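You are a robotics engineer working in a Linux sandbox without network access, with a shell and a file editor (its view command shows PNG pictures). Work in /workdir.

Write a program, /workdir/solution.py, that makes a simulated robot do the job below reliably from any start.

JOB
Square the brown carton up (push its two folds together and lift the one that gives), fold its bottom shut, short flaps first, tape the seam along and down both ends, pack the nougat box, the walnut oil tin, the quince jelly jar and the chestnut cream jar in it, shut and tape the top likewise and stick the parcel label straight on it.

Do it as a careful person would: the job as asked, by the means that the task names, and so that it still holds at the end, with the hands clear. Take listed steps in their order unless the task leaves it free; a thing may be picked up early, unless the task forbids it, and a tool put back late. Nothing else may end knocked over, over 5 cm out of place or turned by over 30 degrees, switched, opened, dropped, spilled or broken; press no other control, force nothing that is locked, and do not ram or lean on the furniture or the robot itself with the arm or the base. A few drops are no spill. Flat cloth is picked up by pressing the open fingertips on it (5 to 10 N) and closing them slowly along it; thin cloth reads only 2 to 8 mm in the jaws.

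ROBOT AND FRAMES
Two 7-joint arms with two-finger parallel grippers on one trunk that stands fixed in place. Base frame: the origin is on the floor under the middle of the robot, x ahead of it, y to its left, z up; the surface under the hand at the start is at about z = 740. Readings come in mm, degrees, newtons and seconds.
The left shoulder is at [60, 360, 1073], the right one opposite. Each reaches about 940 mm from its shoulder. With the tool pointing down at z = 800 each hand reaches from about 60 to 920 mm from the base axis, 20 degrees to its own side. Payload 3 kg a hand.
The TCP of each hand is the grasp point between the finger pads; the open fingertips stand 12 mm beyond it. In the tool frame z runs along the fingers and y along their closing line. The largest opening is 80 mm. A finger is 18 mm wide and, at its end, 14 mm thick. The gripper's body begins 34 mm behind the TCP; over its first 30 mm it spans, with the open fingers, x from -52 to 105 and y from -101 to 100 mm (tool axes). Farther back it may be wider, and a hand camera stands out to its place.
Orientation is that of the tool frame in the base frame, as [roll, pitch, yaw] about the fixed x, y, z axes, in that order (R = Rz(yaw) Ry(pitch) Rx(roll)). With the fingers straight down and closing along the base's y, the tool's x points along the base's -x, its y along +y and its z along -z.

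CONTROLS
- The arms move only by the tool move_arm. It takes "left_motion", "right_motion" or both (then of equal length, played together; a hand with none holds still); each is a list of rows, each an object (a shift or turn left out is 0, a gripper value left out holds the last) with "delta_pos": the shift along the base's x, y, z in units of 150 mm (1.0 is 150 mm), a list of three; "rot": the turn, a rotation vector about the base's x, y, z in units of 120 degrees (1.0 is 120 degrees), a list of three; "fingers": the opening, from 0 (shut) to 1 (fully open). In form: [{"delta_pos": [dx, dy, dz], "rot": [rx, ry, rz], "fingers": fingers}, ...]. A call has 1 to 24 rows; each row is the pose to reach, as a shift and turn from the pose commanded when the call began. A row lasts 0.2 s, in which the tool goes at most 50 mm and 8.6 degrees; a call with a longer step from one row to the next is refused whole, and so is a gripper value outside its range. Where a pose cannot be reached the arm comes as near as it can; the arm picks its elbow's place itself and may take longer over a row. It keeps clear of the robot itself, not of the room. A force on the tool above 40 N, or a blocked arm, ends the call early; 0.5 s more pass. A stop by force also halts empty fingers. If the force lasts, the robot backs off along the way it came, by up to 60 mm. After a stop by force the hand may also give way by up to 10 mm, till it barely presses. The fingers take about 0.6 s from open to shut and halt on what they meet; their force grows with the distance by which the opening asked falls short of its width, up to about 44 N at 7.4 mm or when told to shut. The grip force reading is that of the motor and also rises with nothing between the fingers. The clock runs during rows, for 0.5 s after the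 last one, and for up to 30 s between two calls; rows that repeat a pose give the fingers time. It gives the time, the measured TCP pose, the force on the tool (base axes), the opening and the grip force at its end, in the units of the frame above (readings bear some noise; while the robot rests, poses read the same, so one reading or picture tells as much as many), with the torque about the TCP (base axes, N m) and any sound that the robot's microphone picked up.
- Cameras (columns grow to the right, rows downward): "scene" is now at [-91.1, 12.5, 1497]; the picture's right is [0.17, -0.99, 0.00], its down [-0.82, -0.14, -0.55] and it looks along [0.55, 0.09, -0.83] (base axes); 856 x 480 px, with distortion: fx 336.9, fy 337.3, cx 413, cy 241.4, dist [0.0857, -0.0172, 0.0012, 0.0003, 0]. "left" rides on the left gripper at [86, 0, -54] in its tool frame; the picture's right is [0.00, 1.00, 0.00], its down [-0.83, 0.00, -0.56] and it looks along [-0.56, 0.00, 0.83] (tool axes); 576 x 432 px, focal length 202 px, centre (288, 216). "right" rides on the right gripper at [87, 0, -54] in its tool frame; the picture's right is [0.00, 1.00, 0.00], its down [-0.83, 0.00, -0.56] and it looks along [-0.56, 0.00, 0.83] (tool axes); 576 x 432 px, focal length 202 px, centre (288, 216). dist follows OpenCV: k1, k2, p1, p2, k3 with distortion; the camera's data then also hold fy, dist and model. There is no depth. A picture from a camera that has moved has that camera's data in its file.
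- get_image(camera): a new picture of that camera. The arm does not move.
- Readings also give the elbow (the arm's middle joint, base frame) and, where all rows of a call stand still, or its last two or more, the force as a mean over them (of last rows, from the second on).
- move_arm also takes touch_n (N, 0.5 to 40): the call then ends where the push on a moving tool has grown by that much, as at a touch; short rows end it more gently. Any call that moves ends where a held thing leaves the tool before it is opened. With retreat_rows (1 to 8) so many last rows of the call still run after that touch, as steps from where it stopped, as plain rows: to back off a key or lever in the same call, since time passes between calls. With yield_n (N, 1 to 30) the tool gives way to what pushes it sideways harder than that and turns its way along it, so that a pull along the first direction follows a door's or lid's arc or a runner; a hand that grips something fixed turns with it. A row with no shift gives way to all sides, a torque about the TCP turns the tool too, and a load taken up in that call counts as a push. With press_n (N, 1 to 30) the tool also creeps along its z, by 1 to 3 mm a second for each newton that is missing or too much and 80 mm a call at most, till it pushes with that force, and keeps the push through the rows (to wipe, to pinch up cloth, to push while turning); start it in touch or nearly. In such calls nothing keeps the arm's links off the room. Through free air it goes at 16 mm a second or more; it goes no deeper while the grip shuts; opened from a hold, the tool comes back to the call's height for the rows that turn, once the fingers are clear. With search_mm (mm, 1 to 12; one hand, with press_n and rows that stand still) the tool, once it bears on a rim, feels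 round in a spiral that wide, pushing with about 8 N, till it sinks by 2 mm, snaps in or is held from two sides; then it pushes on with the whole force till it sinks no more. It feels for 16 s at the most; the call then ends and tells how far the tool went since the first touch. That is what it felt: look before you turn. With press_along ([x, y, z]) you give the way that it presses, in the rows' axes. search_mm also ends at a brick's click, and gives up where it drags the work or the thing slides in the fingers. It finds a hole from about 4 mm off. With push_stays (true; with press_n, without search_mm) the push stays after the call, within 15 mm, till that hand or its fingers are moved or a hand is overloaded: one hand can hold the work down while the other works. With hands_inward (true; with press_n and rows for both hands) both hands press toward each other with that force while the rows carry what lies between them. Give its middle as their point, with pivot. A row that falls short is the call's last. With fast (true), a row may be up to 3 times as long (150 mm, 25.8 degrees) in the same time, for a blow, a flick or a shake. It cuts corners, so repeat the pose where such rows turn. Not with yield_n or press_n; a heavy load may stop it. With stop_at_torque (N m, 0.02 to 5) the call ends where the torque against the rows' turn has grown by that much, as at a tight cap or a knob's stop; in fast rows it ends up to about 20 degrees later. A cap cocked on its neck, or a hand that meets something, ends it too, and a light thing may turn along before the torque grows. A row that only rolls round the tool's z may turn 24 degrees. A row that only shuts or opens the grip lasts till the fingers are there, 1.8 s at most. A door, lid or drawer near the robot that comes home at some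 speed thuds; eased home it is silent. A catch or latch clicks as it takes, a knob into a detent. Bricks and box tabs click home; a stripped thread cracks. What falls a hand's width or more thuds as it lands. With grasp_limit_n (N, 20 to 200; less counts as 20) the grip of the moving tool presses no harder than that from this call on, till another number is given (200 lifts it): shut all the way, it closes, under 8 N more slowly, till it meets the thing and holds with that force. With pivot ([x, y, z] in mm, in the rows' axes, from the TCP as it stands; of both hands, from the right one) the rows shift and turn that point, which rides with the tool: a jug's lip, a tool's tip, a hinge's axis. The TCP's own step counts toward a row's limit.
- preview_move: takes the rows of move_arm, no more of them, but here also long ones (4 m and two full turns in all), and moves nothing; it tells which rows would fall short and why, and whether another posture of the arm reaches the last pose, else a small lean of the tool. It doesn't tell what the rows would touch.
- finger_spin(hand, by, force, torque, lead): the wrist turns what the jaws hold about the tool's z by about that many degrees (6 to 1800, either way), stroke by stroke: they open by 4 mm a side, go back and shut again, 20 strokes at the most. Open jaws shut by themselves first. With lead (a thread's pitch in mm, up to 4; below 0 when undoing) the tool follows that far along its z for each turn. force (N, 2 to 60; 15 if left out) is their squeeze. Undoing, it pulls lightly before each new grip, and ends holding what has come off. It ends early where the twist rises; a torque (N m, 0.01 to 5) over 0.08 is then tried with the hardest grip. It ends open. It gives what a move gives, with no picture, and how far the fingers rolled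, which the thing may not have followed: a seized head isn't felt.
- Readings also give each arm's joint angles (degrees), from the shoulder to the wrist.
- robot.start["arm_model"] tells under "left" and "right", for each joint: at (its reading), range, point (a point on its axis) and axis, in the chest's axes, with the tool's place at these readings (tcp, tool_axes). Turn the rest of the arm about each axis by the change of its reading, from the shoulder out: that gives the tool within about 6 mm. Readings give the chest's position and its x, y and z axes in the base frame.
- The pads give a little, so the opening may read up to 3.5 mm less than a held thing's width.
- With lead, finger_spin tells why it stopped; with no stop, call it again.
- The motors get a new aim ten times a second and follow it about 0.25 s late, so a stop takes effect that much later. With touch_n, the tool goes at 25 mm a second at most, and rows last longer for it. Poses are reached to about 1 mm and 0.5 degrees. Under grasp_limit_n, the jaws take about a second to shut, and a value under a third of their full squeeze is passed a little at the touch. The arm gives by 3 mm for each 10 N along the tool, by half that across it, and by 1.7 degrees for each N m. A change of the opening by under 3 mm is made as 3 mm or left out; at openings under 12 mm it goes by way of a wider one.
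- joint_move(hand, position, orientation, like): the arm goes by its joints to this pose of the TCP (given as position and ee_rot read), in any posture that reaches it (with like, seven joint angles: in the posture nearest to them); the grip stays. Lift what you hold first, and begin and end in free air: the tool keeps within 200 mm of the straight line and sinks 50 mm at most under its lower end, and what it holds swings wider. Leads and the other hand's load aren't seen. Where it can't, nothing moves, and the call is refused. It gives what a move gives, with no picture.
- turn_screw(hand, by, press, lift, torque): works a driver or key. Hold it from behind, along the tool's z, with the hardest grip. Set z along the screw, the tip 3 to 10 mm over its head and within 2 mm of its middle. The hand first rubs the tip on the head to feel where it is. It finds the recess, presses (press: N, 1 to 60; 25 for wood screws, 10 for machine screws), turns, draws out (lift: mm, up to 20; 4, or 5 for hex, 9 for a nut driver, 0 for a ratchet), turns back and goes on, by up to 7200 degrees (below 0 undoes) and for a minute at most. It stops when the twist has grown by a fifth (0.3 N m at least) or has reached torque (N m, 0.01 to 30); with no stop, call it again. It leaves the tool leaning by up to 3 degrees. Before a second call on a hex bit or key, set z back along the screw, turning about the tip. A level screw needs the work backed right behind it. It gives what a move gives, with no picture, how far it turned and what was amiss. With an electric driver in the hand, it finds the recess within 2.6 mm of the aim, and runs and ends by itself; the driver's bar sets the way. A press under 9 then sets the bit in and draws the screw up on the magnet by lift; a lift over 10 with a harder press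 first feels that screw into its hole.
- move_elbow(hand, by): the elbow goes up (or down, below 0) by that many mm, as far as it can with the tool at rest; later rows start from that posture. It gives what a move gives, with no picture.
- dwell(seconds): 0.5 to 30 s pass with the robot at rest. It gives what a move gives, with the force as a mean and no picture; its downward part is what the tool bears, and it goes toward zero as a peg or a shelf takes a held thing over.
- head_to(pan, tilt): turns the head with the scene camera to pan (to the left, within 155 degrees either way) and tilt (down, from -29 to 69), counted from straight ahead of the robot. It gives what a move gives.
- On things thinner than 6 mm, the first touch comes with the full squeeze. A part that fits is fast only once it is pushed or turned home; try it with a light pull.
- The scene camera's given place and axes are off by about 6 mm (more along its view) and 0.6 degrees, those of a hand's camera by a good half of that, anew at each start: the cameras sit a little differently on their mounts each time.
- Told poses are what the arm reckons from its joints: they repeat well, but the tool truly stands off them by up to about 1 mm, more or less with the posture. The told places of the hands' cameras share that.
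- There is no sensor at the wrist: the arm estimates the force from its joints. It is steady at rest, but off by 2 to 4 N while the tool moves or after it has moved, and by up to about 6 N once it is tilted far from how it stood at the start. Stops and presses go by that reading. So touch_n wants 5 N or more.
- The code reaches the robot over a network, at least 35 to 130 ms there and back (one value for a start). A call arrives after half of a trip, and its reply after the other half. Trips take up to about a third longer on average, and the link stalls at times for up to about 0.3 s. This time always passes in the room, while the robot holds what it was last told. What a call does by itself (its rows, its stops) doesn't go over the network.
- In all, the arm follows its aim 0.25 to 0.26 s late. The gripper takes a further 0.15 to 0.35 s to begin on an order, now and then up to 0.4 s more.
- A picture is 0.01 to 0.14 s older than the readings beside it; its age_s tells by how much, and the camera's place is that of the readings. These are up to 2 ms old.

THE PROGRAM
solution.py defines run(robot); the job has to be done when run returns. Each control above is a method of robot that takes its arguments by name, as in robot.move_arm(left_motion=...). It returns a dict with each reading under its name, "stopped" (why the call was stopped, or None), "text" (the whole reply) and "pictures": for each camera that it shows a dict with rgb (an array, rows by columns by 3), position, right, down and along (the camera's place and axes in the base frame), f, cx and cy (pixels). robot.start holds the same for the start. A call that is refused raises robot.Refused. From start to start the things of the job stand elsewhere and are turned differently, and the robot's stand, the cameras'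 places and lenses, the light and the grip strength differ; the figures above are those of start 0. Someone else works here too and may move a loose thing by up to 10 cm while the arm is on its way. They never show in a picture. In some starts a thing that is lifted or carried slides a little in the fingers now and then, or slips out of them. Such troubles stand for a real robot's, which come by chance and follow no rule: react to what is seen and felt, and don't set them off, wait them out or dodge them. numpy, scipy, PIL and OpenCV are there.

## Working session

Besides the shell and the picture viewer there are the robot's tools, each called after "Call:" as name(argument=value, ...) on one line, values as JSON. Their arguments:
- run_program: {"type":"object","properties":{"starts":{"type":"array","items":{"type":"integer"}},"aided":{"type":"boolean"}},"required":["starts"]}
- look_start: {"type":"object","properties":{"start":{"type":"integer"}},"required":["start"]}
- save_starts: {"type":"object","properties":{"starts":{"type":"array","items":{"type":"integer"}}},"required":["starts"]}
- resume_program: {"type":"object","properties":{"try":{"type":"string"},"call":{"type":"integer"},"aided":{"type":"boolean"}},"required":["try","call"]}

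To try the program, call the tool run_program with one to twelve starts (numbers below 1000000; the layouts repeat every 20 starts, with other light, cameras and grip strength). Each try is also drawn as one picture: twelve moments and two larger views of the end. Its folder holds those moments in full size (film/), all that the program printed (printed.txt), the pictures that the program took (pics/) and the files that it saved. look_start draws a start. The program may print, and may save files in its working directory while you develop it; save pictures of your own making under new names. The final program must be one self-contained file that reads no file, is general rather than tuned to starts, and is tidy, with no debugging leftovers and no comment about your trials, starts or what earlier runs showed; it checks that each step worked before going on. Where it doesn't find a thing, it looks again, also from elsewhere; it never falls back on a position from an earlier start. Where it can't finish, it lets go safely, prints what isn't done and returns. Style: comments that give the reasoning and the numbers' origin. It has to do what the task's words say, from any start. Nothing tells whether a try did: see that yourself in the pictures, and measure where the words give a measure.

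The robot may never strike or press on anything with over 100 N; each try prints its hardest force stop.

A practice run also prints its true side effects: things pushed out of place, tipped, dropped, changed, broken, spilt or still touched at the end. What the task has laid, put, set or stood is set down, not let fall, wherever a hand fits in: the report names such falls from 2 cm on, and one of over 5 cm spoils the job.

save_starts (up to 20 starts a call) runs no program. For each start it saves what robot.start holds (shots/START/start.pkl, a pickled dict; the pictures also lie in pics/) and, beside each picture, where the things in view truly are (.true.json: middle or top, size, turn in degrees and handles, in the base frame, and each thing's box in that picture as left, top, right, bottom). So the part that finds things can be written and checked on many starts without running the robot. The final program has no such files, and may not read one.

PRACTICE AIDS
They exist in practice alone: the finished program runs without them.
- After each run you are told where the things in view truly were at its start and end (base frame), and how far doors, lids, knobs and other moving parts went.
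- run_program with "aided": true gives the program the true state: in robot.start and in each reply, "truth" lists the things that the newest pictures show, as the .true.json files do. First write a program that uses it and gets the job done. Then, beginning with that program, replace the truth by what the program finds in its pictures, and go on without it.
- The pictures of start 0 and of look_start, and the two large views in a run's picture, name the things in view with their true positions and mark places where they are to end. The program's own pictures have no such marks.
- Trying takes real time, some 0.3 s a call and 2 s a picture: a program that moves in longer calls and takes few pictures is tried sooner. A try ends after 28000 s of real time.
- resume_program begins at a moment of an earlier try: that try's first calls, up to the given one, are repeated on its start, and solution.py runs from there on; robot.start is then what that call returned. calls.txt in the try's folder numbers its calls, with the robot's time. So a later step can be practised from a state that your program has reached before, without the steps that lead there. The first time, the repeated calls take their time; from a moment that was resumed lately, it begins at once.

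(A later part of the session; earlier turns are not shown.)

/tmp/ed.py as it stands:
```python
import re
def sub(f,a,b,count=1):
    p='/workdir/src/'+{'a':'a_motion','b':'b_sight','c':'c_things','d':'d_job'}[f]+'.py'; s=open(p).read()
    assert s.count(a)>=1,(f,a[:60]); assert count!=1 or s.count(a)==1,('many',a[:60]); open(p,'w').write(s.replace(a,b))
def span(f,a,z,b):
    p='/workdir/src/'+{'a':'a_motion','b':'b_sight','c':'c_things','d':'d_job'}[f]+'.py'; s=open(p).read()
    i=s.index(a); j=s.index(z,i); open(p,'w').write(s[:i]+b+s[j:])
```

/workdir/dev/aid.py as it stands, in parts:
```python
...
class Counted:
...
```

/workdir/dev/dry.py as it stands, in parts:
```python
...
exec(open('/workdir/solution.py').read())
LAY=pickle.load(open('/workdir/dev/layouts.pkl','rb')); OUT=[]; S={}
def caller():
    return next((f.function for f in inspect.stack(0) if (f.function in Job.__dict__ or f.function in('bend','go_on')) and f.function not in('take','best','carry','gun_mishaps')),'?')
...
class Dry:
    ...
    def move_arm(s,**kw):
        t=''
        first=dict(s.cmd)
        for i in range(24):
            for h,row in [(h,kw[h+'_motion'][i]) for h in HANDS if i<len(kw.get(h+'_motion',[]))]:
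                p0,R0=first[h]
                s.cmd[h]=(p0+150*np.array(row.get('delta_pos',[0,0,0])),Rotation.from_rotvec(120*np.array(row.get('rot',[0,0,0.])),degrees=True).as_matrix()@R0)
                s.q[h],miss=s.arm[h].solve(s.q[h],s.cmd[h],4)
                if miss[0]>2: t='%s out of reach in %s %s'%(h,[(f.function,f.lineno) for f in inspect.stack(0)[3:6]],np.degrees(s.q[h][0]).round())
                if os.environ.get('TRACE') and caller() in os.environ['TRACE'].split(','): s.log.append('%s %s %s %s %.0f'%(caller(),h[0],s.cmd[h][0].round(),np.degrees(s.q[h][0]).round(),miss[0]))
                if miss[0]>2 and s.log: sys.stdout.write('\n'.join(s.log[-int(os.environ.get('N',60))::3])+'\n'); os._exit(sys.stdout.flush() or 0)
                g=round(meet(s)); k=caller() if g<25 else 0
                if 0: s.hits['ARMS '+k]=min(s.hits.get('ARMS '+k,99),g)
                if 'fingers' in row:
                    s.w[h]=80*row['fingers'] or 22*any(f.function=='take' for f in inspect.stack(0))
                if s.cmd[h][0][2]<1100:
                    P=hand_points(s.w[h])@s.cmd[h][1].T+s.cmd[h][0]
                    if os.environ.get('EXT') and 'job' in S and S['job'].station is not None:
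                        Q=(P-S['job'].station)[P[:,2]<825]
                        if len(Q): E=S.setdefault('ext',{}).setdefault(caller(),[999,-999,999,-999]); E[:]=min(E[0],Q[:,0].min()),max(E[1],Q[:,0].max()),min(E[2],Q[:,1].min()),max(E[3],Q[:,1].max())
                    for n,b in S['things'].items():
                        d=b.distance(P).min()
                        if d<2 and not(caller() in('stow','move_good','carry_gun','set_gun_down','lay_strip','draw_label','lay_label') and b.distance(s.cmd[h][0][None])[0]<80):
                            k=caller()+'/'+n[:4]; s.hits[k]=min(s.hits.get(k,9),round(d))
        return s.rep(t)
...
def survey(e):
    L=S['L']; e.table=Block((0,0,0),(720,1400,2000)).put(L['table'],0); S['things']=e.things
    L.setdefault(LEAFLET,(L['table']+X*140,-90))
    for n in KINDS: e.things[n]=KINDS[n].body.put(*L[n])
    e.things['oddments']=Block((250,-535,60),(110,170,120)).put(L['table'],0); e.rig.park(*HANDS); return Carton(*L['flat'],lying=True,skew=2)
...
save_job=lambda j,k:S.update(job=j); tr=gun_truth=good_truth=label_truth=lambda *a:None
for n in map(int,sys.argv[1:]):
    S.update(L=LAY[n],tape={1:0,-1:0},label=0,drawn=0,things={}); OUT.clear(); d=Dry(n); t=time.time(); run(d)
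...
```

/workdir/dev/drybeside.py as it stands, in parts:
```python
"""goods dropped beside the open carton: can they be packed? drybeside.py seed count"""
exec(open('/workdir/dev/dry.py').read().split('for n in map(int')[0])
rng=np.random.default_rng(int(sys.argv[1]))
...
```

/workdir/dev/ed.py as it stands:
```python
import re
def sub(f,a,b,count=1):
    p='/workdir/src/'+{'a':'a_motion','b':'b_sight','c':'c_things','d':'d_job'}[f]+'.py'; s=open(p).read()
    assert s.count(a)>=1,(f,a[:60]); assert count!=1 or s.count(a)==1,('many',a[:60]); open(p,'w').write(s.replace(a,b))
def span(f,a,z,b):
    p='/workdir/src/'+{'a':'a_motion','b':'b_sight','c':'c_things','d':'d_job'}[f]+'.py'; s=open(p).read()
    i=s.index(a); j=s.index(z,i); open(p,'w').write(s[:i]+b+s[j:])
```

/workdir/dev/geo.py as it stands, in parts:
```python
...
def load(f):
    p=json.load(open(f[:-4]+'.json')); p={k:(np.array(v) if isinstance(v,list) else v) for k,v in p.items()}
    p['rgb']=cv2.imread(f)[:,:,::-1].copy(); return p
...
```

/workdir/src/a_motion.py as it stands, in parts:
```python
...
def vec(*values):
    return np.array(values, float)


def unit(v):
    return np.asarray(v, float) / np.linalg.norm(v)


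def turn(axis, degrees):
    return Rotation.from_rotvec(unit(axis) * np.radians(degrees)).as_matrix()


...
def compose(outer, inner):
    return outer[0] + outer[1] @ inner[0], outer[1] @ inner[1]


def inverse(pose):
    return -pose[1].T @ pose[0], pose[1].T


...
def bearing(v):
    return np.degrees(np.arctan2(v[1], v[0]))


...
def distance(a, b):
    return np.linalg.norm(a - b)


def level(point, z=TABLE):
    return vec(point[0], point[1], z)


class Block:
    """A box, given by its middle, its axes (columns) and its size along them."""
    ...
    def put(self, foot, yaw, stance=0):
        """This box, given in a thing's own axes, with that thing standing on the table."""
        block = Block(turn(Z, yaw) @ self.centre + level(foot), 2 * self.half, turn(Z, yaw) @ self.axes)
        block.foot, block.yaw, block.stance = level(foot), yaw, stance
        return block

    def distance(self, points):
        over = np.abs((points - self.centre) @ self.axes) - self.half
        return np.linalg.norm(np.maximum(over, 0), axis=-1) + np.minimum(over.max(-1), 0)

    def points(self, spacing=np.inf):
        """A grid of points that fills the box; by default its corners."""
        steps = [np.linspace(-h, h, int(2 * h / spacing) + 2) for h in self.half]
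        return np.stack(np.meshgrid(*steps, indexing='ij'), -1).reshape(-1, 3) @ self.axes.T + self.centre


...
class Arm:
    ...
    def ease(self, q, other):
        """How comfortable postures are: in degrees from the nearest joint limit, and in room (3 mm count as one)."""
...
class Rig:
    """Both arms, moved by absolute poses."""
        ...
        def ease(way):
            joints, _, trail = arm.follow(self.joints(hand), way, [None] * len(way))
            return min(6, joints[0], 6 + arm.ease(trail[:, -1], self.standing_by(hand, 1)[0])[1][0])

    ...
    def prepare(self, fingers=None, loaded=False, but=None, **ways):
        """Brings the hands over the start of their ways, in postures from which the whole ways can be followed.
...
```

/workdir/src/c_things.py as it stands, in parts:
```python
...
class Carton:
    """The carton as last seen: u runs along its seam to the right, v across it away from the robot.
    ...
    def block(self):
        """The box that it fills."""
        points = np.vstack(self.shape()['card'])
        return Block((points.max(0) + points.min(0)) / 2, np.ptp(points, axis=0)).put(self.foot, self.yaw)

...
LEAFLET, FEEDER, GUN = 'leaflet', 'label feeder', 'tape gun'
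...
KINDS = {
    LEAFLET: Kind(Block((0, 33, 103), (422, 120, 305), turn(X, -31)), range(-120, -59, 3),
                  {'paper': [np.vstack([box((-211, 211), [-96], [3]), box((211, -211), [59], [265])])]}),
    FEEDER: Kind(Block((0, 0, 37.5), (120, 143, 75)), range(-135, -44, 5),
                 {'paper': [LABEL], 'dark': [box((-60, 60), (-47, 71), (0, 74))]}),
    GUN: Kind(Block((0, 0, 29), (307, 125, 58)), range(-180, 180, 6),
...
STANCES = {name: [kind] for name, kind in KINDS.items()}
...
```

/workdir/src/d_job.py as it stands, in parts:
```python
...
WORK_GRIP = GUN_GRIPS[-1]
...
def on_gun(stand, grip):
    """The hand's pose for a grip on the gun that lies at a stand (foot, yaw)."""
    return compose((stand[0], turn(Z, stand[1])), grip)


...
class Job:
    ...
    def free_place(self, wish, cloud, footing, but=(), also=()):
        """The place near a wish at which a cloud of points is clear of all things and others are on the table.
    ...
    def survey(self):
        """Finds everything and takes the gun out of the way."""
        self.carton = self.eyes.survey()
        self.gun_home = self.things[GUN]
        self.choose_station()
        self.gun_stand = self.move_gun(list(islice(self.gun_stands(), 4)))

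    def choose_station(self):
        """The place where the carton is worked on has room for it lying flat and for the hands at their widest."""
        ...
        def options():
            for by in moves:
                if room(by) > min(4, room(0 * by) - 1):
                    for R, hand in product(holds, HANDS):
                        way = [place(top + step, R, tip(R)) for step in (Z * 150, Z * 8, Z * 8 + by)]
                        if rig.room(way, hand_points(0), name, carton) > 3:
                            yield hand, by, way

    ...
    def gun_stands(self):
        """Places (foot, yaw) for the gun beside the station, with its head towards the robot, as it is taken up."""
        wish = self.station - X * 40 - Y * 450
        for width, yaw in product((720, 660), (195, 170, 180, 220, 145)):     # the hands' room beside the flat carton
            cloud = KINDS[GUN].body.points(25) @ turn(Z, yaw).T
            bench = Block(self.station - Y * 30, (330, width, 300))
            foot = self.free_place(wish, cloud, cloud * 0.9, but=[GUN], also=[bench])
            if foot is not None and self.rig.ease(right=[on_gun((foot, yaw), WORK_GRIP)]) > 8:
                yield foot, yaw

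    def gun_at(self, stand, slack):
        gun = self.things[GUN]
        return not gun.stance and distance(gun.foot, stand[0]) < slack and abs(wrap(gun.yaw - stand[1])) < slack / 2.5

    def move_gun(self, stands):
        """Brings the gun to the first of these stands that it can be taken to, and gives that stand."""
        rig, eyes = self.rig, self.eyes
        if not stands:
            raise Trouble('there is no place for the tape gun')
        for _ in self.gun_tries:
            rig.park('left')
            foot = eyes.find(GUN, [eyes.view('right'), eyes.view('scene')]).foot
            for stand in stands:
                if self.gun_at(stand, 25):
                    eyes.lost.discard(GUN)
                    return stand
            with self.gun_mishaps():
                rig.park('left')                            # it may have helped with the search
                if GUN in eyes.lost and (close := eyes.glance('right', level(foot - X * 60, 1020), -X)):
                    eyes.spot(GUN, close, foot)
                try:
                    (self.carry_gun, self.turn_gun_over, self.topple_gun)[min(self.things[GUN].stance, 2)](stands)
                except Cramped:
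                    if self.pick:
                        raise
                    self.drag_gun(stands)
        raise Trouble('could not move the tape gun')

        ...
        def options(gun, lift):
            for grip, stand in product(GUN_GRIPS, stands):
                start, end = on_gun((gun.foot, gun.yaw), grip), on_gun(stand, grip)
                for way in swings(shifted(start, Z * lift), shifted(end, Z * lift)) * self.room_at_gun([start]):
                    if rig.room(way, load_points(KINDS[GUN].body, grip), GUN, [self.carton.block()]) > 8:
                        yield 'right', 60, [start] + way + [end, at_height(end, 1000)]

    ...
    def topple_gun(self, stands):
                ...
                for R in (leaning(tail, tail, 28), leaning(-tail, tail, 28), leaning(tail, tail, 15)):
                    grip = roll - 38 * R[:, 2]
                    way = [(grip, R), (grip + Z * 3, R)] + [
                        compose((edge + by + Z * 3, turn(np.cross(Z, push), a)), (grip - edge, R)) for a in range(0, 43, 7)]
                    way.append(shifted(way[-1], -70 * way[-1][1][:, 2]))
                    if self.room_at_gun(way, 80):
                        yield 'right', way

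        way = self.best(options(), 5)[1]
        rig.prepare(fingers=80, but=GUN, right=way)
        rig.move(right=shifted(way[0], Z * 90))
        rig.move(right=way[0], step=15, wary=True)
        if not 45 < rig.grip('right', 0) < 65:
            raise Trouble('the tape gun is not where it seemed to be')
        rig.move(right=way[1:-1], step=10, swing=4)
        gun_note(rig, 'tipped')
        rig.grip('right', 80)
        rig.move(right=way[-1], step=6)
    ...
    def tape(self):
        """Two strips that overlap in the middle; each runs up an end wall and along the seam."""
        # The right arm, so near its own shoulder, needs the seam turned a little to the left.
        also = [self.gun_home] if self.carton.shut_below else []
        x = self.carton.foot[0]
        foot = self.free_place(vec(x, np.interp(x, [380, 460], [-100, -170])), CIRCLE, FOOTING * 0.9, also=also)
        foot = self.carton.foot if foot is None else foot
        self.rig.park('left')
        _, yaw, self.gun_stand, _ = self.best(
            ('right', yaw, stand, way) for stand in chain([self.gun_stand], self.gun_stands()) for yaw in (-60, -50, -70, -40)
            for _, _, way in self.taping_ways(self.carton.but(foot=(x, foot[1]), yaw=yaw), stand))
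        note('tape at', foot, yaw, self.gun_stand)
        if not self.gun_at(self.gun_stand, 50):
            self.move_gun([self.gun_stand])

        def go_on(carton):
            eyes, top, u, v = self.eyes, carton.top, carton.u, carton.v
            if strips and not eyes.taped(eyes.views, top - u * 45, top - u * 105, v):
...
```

```bash
cd /workdir; dev/rs > /dev/null; sed -n 70,100p dev/dry.py | cut -c1-220; cat > dev/drygun.py <<'EOF'
"""guns that have dropped: can they be brought back? drygun.py seed count"""
exec(open('/workdir/dev/dry.py').read().split('for n in map(int')[0])
rng=np.random.default_rng(int(sys.argv[1]))
_best=Job.best
def best(job,*a,**k):
    S['last']=_best(job,*a,**k); return S['last']
Job.best=best
_grip=Rig.grip
Rig.grip=lambda rig,hand,o,*a:(_grip(rig,hand,o,*a),54)[1] if o==0 and caller()=='topple_gun' else _grip(rig,hand,o,*a)
def wrapped(name,after):
    f=getattr(Job,name)
    def g(job,stands):
        gun=job.things[GUN]; f(job,stands); S['seq'].append(name[:4]+after(job,gun,S['last'][-1]))
    g.__name__=name; setattr(Job,name,g)
def toppled(job,gun,way):
    push=unit(level(way[-2][0]-way[2][0],0)); by=level(way[2][0]-way[1][0],0); st=int(push@gun.axes[:,2]>0)
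    job.things[GUN]=STANCES[GUN][st].body.put(gun.foot+by+push*80,gun.yaw,st); return '%d'%np.linalg.norm(by)
def carried(job,gun,way):
    p,R=compose(compose(way[4],inverse(way[0])),(gun.foot,turn(Z,gun.yaw))); job.things[GUN]=KINDS[GUN].body.put(p,bearing(R[:,0])); return ''
def turned(job,gun,way):
    p,R=compose(compose(way[-1],inverse(way[0])),(gun.centre,gun.axes)); d=unit(level(way[-4][0]-way[-1][0],0))
    job.things[GUN]=KINDS[GUN].body.put(level(way[-1][0])+d*138,bearing(d)); return ''
wrapped('topple_gun',toppled); wrapped('carry_gun',carried); wrapped('turn_gun_over',turned); wrapped('drag_gun',lambda *a:'')
for it in range(int(sys.argv[2])):
    n=int(rng.integers(20)); S.update(L=LAY[n],tape={1:0,-1:0},label=0,drawn=0,things={},seq=[]); OUT.clear(); d=Dry(n); t=time.time()
    r=Counted(d); r.first=d.start; job=Job(r); S['job']=job; job.eyes.survey(); job.carton=Carton(*LAY[n]['flat'],lying=True,skew=2); job.choose_station(); stand=next(job.gun_stands())
    x=job.station[0]; c=job.carton=Carton(vec(x,np.interp(x,[380,460],[-100,-170])),-60,False,flaps=(10,10,10,10))
    while True:
        st=int(rng.choice([0,1,2,2])); th=STANCES[GUN][st].body.put(vec(stand[0][0]+rng.uniform(120,270),rng.uniform(stand[0][1]-60,c.foot[1]-230)),rng.normal(172,15),st)
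        gap=c.block().distance(th.points(10)).min()
        if gap>-15 and job.eyes.table.distance(th.foot)<-40 and all(o.distance(th.points(10)).min()>-25 for m,o in job.things.items() if m!=GUN): break
    job.things[GUN]=th; OUT.clear(); d.hits.clear(); job.gun_tries=iter(range(7)); job.eyes.lost.add(GUN)
    try: job.move_gun([stand]); res='ok'
    except Trouble as e: res='FAIL'
    sys.stdout.write('%s L%d st%d at %s yaw %.0f (%.0fs): %s | %s %s\n'%(res,n,st,th.foot[:2].round(),th.yaw,time.time()-t,' '.join(S['seq']),'; '.join(o.strip() for o in dict.fromkeys(OUT) if 'best' not in o and 'slide' not in o)[:100],d.hits or '')); sys.stdout.flush()
EOF
(timeout 500 python3 dev/drygun.py 1 22 > /tmp/g1.txt 2>&1 &) ; timeout 500 python3 dev/drygun.py 2 22 > /tmp/g2.txt 2>&1; sleep 5; cat /tmp/g1.txt /tmp/g2.txt | cut -c1-220
```

```text
    e.overview(g[0].foot); return g[0]
Eyes.survey=survey; Eyes.carton=carton; Eyes.view=lambda e,n:namedtuple("V","name")(n); Eyes.spot=lambda *a,**k:True; Eyes.find=lambda e,n,v:e.things[n]; Eyes.gun_in_hand=lambda e,g:np.zeros(3)
Eyes.taped=lambda e,views,*a:S['tape'][-1] if views is e.views else len(views)>0 or OUT.append('no glance at tab')
def wrapm(name,after):
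    f=getattr(Job,name)
    def g(job,*a): r=f(job,*a); after(job,*a); return r
    g.__name__=name; setattr(Job,name,g)
wrapm('lay_strip',lambda j,c:S['tape'].update({1:1}))
wrapm('shift',lambda j,c,f,y:y<-180 and j.expected[0].yaw>c.yaw and S['tape'].update({1:S['tape'][-1],-1:S['tape'][1]}))
wrapm('tape',lambda j:S['tape'].update({1:0,-1:0}))
wrapm('lay_label',lambda j,*a:S.update(label=1)); wrapm('draw_label',lambda j,*a:S.update(drawn=1))
def _cg(j,stands):
    f=compose(j.rig.last_low,inverse(j.pick)); g=j.things[GUN]; p,R=compose(f,(g.foot,turn(Z,g.yaw))); j.things[GUN]=KINDS[GUN].body.put(p,bearing(R[:,0])); OUT.append('gun %s %.0f'%(p[:2].round(),j.things[GUN].yaw))
wrapm('carry_gun',_cg); wrapm('set_gun_down',lambda j,p:setattr(j.rig,'last_low',p))
def why(rig,hand,rows,others):
    arm=rig.arms[hand]; q=arm.postures(rows[0],rig.joints(hand))
    if not len(q): return 'unreachable start %s'%rows[0][0]
    j,r,trail=arm.follow(q,rows,others); ease=np.minimum(j,r); k=ease.argmax(); T=trail[k]; prev=np.vstack([q[k],T[:-1]])
    terms={}
    for i,(p,o) in enumerate(zip(rows,others)):
        x=T[i:i+1]; m=np.degrees(np.minimum(x-arm.limits[:,0],arm.limits[:,1]-x))[0]; m[3]=min(m[3]+8,(np.degrees(x[0,3])-33)/2)
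        e0=arm.ease(x,None)[1][0]; e1=arm.ease(x,o)[1][0]
        t={'j%d'%(m.argmin()+1):m.min(),'miss':40-20*arm.solve(prev[i:i+1],p,2)[1][0],'jump':55-np.degrees(np.abs(x-prev[i]).max())}
        if e0<m.min()-.01: t['room']=e0
        if e1<min(e0,m.min())-.01: t['other']=e1
        n=min(t,key=t.get); terms[i]=(t[n],n)
    i=next(i for i in terms if terms[i][0]<=max(0,min(v[0] for v in terms.values()))+.01)
    return '%s %.0f row %d/%d at %s q %s'%(terms[i][1],ease[k],i,len(rows),rows[i][0].round(),np.degrees(T[i]).round())
_prep=Rig.prepare
def prep(rig,fingers=None,loaded=False,but=None,**ways):
    if os.environ.get('WHY'):
FAIL L9 st2 at [ 763. -759.] yaw 152 (69s): drag | topple_gun1516:r 0; TROUBLE gun right out of reach in [('move', 315), ('topple_gun', 1517), ('g', 13 {'slide_away/tape': -28}
ok L4 st1 at [ 623. -471.] yaw 181 (4s): turn |  {'turn_gun_over/tape': -26}
ok L12 st2 at [ 514. -491.] yaw 180 (4s): topp70 carr | gun [ 390. -710.] 170 {'topple_gun/tape': -29}
ok L16 st2 at [ 620. -727.] yaw 168 (3s): topp69 carr | gun [ 440. -750.] -165 {'topple_gun/tape': -29}
FAIL L2 st2 at [ 854. -507.] yaw 169 (17s): drag drag drag drag drag drag drag |  {'slide_away/tape': -29, 'slide_away/leaf': 1}
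ok L18 st1 at [ 654. -414.] yaw 170 (4s): turn |  {'turn_gun_over/tape': -26}
ok L5 st2 at [ 546. -650.] yaw 147 (6s): topp69 carr | gun [ 420. -870.] -165 {'topple_gun/tape': -29}
ok L18 st1 at [ 726. -466.] yaw 162 (16s): drag turn |  {'slide_away/tape': -11, 'turn_gun_over/tape': -26}
ok L1 st2 at [ 596. -570.] yaw 173 (11s): drag topp0 carr | gun [ 350. -760.] -165 {'slide_away/tape': -29, 'topple_gun/tape': -29}
ok L5 st2 at [ 637. -548.] yaw 155 (7s): drag topp70 carr | gun [ 420. -870.] -165 {'slide_away/tape': -29, 'topple_gun/tape': -29}
ok L0 st2 at [ 552. -551.] yaw 183 (4s): topp0 carr | gun [ 400. -760.] 170 {'topple_gun/tape': -29}
ok L5 st2 at [ 563. -674.] yaw 168 (5s): topp70 carr | gun [ 420. -870.] -165 {'topple_gun/tape': -29}
ok L19 st2 at [ 858. -780.] yaw 185 (33s): drag topp0 carr | topple_gun1516:r 2; gun [ 650. -730.] -165 {'slide_away/tape': -28, 'topple_gun/tape': -29}
ok L8 st2 at [ 617. -497.] yaw 148 (8s): topp0 carr | gun [ 460. -760.] -165 {'topple_gun/tape': -29}
ok L17 st2 at [ 589. -465.] yaw 162 (3s): topp69 carr | gun [ 460. -710.] -165 {'topple_gun/tape': -29}
ok L2 st1 at [ 758. -520.] yaw 185 (6s): drag turn |  {'slide_away/tape': -11, 'turn_gun_over/tape': -26}
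ok L11 st1 at [ 561. -754.] yaw 188 (5s): turn |  {'turn_gun_over/tape': -26}
ok L12 st0 at [ 605. -629.] yaw 151 (3s): carr | gun [ 390. -710.] 170 
ok L10 st2 at [ 645. -456.] yaw 170 (7s): topp0 drag carr | gun [ 460. -760.] -165 {'topple_gun/tape': -29, 'slide_away/tape': -11}
ok L1 st2 at [ 521. -554.] yaw 159 (13s): topp0 turn |  {'topple_gun/tape': -29, 'turn_gun_over/tape': -26}
ok L15 st2 at [ 666. -668.] yaw 162 (8s): topp0 carr | gun [ 510. -700.] -165 {'topple_gun/tape': -29}
ok L17 st1 at [ 694. -512.] yaw 173 (6s): drag turn |  {'slide_away/tape': -11, 'turn_gun_over/tape': -26}
ok L16 st1 at [ 605. -476.] yaw 135 (6s): turn carr | gun [ 440. -750.] -165 {'turn_gun_over/tape': -26}
ok L6 st2 at [ 689. -757.] yaw 184 (5s): topp0 carr | gun [ 460. -780.] -165 {'topple_gun/tape': -29}
ok L11 st1 at [ 659. -610.] yaw 167 (10s): drag turn carr | gun [ 440. -820.] 170 {'slide_away/tape': -11, 'turn_gun_over/tape': -26}
ok L14 st2 at [ 612. -649.] yaw 177 (5s): topp0 drag carr | gun [ 440. -850.] -165 {'topple_gun/tape': -29, 'slide_away/tape': -11}
ok L17 st2 at [ 628. -428.] yaw 203 (3s): topp130 carr | gun [ 460. -710.] -165 {'topple_gun/tape': -29}
ok L11 st2 at [ 576. -830.] yaw 185 (7s): drag topp0 carr | gun [ 440. -820.] 170 {'slide_away/tape': -29, 'topple_gun/tape': -29}
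ok L8 st2 at [ 682. -463.] yaw 175 (10s): topp70 drag carr | gun [ 460. -760.] -165 {'topple_gun/tape': -29, 'slide_away/tape': -11}
ok L9 st1 at [ 697. -571.] yaw 155 (11s): drag turn |  {'slide_away/tape': -11, 'turn_gun_over/tape': -26}
ok L4 st1 at [ 592. -769.] yaw 189 (7s): drag turn |  {'slide_away/tape': -11, 'turn_gun_over/tape': -26}
ok L10 st2 at [ 648. -443.] yaw 190 (7s): topp69 drag carr | gun [ 460. -760.] -165 {'topple_gun/tape': -29, 'slide_away/tape': -11}
ok L8 st1 at [ 726. -571.] yaw 176 (20s): drag turn |  {'slide_away/tape': -11, 'turn_gun_over/tape': -26}
ok L15 st1 at [ 659. -698.] yaw 169 (20s): drag turn |  {'slide_away/tape': -11, 'turn_gun_over/tape': -26}
ok L15 st2 at [ 647. -753.] yaw 182 (7s): topp0 carr | gun [ 510. -700.] -165 {'topple_gun/tape': -29}
FAIL L7 st2 at [ 841. -502.] yaw 161 (14s):  | TROUBLE gun neither arm finds a way 
ok L10 st2 at [ 656. -415.] yaw 159 (7s): topp70 drag carr | gun [ 460. -760.] -165 {'topple_gun/tape': -29, 'slide_away/tape': -11}
ok L12 st0 at [ 593. -754.] yaw 168 (3s): carr | gun [ 390. -710.] 170 
ok L13 st1 at [ 738. -755.] yaw 161 (21s): drag turn carr | gun [ 500. -700.] -165 {'slide_away/tape': -11, 'turn_gun_over/tape': -26}
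ok L18 st1 at [ 754. -800.] yaw 189 (20s): drag drag turn |  {'slide_away/tape': -11, 'turn_gun_over/tape': -26}
ok L0 st2 at [ 587. -686.] yaw 162 (4s): topp0 carr | gun [ 400. -760.] 170 {'topple_gun/tape': -29}
ok L19 st2 at [ 825. -586.] yaw 173 (23s): drag topp0 carr | gun [ 650. -730.] -165 {'slide_away/tape': -29, 'topple_gun/tape': -29}
ok L7 st2 at [ 816. -784.] yaw 156 (27s): drag drag drag topp246 turn |  {'slide_away/tape': -29, 'topple_gun/tape': -29, 'turn_gun_over/tape': -26}
ok L1 st2 at [ 483. -695.] yaw 161 (9s): topp0 carr | gun [ 350. -760.] -165 {'topple_gun/tape': -29}
```

```bash
cd /workdir; python3 - <<'EOF'
exec(open('/workdir/dev/ed.py').read())
sub('d',"        way = self.best(options(), 5)[1]\n        rig.prepare(fingers=80, but=GUN","        way = self.best(options(), 5, least=2)[1]\n        rig.prepare(fingers=80, but=GUN")
s=open('/workdir/dev/drygun.py').read()
s=s.replace("n=int(rng.integers(20));","n=int(rng.choice(eval(os.environ.get('L','range(20)'))));").replace("st=int(rng.choice([0,1,2,2]))","st=int(rng.choice(eval(os.environ.get('ST','[0,1,2,2]'))))").replace("rng.uniform(120,270)","rng.uniform(160,270)").replace("wrapped('drag_gun',lambda *a:'')","wrapped('drag_gun',lambda job,*a:str(job.things[GUN].foot[:2].round()))")
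open('/workdir/dev/drygun.py','w').write(s)
import pickle,numpy as np
L=pickle.load(open('/workdir/dev/layouts.pkl','rb'))
for n in range(20): print(n,L[n]['table'][:2].round(),[np.round(x) for x in L[n].get('leaflet',[])],end='; ')
EOF
dev/rs >/dev/null; (L=[2,7] ST=[2] timeout 400 python3 dev/drygun.py 1 8 > /tmp/g1.txt 2>&1 &) ; L=[19,13,7] ST=[2] timeout 400 python3 dev/drygun.py 2 9 > /tmp/g2.txt 2>&1; sleep 5; echo; cat /tmp/g1.txt /tmp/g2.txt | sed 's/{.*//' | cut -c1-250
```

```text
0 [ 570. -145.] [array([ 712., -142.,  740.]), np.float64(-91.0)]; 1 [ 560. -255.] [array([ 663., -262.,  740.]), np.float64(-104.0)]; 2 [ 615. -130.] [array([ 814., -179.,  740.]), np.float64(-87.0)]; 3 [ 715. -200.] [array([ 948., -180.,  740.]), np.float64(-92.0)]; 4 [ 580. -150.] [array([ 734., -150.,  740.]), np.float64(-90.0)]; 5 [ 560. -295.] [array([ 717., -340.,  740.]), np.float64(-93.0)]; 6 [ 665. -200.] [array([ 834., -200.,  740.]), np.float64(-90.0)]; 7 [ 610. -150.] [array([ 792., -160.,  740.]), np.float64(-83.0)]; 8 [ 660. -255.] [array([ 867., -241.,  740.]), np.float64(-81.0)]; 9 [ 705. -205.] [array([ 886., -202.,  740.]), np.float64(-89.0)]; 10 [ 570. -205.] [array([ 808., -127.,  740.]), np.float64(-93.0)]; 11 [ 610. -205.] [array([ 791., -169.,  740.]), np.float64(-87.0)]; 12 [575. -95.] [array([806.,  18., 740.]), np.float64(-94.0)]; 13 [ 705. -195.] [array([ 941., -136.,  740.]), np.float64(-100.0)]; 14 [ 565. -245.] [array([ 734., -250.,  740.]), np.float64(-90.0)]; 15 [ 715. -255.] [array([ 890., -171.,  740.]), np.float64(-90.0)]; 16 [ 570. -150.] [array([ 734., -150.,  740.]), np.float64(-90.0)]; 17 [ 650. -105.] [array([ 793., -116.,  740.]), np.float64(-88.0)]; 18 [ 715. -210.] [array([953., -71., 740.]), np.float64(-101.0)]; 19 [ 855. -255.] [array([ 989.,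 -201.,  740.]), np.float64(-98.0)]; 
ok L2 st2 at [ 779. -497.] yaw 168 (7s): topp246 carr | gun [ 590. -730.] -165 
ok L7 st2 at [ 758. -412.] yaw 170 (9s): topp0 drag[ 606. -467.] turn |  
FAIL L2 st2 at [ 819. -487.] yaw 203 (9s):  | TROUBLE gun neither arm finds a way 
FAIL L2 st2 at [ 851. -775.] yaw 164 (26s): drag[ 751. -872.] drag[ 733. -804.] drag[ 683. -853.] drag[ 666. -786.] topp246 turn carr | gun [ 590. -730.] -165 
ok L7 st2 at [ 756. -474.] yaw 185 (9s): topp246 carr | gun [ 580. -750.] -165 
ok L2 st2 at [ 771. -758.] yaw 156 (15s): drag[ 714. -799.] drag[ 658. -840.] topp246 turn |  
FAIL L7 st2 at [ 810. -480.] yaw 147 (8s):  | TROUBLE gun neither arm finds a way 
ok L7 st2 at [ 786. -568.] yaw 176 (7s): topp70 drag[ 597. -544.] carr | gun [ 580. -750.] -165 
FAIL L7 st2 at [ 773. -476.] yaw 135 (11s):  | TROUBLE gun neither arm finds a way 
ok L19 st2 at [ 876. -506.] yaw 167 (31s): drag[ 781. -608.] topp70 carr | gun [ 650. -730.] -165 
ok L7 st2 at [ 770. -540.] yaw 187 (11s): topp69 carr | gun [ 580. -750.] -165 
ok L19 st2 at [ 827. -621.] yaw 160 (23s): drag[ 719. -711.] topp69 carr | gun [ 650. -730.] -165 
ok L7 st2 at [ 810. -413.] yaw 163 (8s): drag[ 789. -480.] topp246 carr | gun [ 580. -750.] -165 
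ok L13 st2 at [ 703. -693.] yaw 185 (8s): topp0 carr | gun [ 500. -700.] -165 
ok L13 st2 at [ 758. -481.] yaw 157 (21s): topp0 drag[ 615. -638.] turn |  
ok L13 st2 at [ 762. -590.] yaw 147 (28s): topp69 drag[ 632. -663.] turn carr | gun [ 500. -700.] -165 
ok L7 st2 at [ 815. -462.] yaw 175 (11s): drag[ 775. -519.] topp246 carr | gun [ 580. -750.] -165 
```

```bash
cd /workdir; grep -h "^station" runs/10[1-9]_start*/log.txt -H | sed 's/runs.//; s/.log.txt:station//' | awk '{split($1,a,"start"); print a[2]%20, $0}' | sort -n | awk '!s[$1]++' | cut -c1-100
```

```text
0 107_start80 [ 460. -280.  740.] table [ 565. -145.  740.]
1 107_start81 [ 380. -260.  740.] table [ 560. -250.  740.]
2 101_start42 [ 500. -250.  740.] table [ 600. -145.  740.]
3 109_start83 [ 500. -280.  740.] table [ 715. -195.  740.]
4 109_start84 [ 480. -250.  740.] table [ 565. -155.  740.]
5 101_start45 [ 460. -380.  740.] table [ 555. -290.  740.]
6 109_start86 [ 500. -270.  740.] table [ 660. -200.  740.]
7 101_start47 [ 490. -260.  740.] table [ 610. -150.  740.]
8 101_start48 [ 500. -260.  740.] table [ 675. -245.  740.]
9 101_start49 [ 500. -260.  740.] table [ 695. -195.  740.]
10 101_start50 [ 490. -260.  740.] table [ 565. -195.  740.]
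11 106_start71 [ 500. -340.  740.] table [ 610. -190.  740.]
12 107_start72 [ 500. -240.  740.] table [ 570. -110.  740.]
13 101_start33 [ 500. -200.  740.] table [ 710. -195.  740.]
14 107_start74 [ 480. -350.  740.] table [ 545. -240.  740.]
15 101_start55 [ 490. -200.  740.] table [ 710. -245.  740.]
16 101_start36 [ 480. -250.  740.] table [ 560. -150.  740.]
17 101_start37 [ 500. -210.  740.] table [645. -95. 740.]
18 101_start38 [ 500. -180.  740.] table [ 705. -200.  740.]
19 101_start39 [ 610. -230.  740.] table [ 855. -250.  740.]
```

```bash
cd /workdir; python3 - <<'EOF'
exec(open('/workdir/dev/ed.py').read())
span('d','''        wish = self.station - X * 40 - Y * 450
''','''    def gun_at(self''','''        wish, stands = self.station - X * 40 - Y * 450, []
        for width, yaw in product((720, 660), (195, 170, 180, 220, 145)):     # the hands' room beside the flat carton
            cloud = KINDS[GUN].body.points(25) @ turn(Z, yaw).T
            bench = Block(self.station - Y * 30, (330, width, 300))
            foot = self.free_place(wish, cloud, cloud * 0.9, but=[GUN], also=[bench])
            if foot is not None and self.rig.ease(right=[on_gun((foot, yaw), WORK_GRIP)]) > 8:
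                stands.append((foot, yaw))
        return sorted(stands, key=lambda stand: stand[0][0] > wish[0] + 60)   # far out, a slip takes it out of reach

''')
sub('d',"self.move_gun(list(islice(self.gun_stands(), 4)))","self.move_gun(self.gun_stands()[:4])")
sub('d',"chain([self.gun_stand], self.gun_stands())","[self.gun_stand] + self.gun_stands()")
EOF
sed -i 's/stand=next(job.gun_stands())/stand=job.gun_stands()[0]/' dev/drygun.py; cat dev/dd; dev/dd 2 7 19 3 2>&1 | cut -c1-400
```

```text
#!/bin/bash
cd /workdir; dev/rs; export OMP_NUM_THREADS=1; a=(); b=(); i=0; for s in "$@"; do if ((i++%2)); then b+=($s); else a+=($s); fi; done
(python3 dev/dry.py ${a[@]} > /tmp/d1 2>&1 & python3 dev/dry.py ${b[@]} > /tmp/d2 2>&1; wait); cat /tmp/d1 /tmp/d2 | grep -v "^  " | sed "s, table;,;,; s,  *, ,g; s, | HITS {},,; s,\. , ,g" | cut -c1-420
2 (80s): station [ 500 -250.]; gun [ 460 -740.] 170; tape 1:14; tape at [ 500 -170.] -60; lay_ 1:14; go_o 5:11; option [-25, 1]; carry_gun:best6=4; gun [ 475 -437.] 16
19 (95s): station [ 610 -230.]; aside walnut oil tin; aside quince jelly jar; aside chestnut cream jar; gun [ 650 -730.] -165; tape 1:11; tape at [ 610 -170.] -60; lay_ 1:11; stow:best0=0; aside nougat box; move_good:best0=0; slide [ -18 -142.]; stow:best12=0; stow:best24=2; stow:best24=0; tape 1:12; lay_ 1:12; go_o 3:11; option [0, -1]; gun [ 698 -604.] 13 | HITS {'slide_away/noug': -7}
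7 (82s): station [ 490 -270.]; gun [ 450 -760.] 170; tape 1:14; tape at [ 490 -170.] -60; lay_ 1:14; go_o 5:11; option [-25, 1]; gun [ 484 -509.] 33
3 (78s): station [ 500 -280.]; gun [ 510 -780.] -165; tape 1:14; tape at [ 500 -170.] -60; lay_ 1:14; go_o 5:11; option [-25, 1]; gun [ 577 -506.] 1
```

```bash
cd /workdir; dev/final; python3 -c "import ast;ast.parse(open('/workdir/solution.py').read())"; wc -l solution.py
```

```text
2095 lines; long: [364, 787, 806, 891, 1181, 1198, 1482, 1491, 1586, 1641, 1719, 1727, 1740, 2079]
2094 solution.py
```

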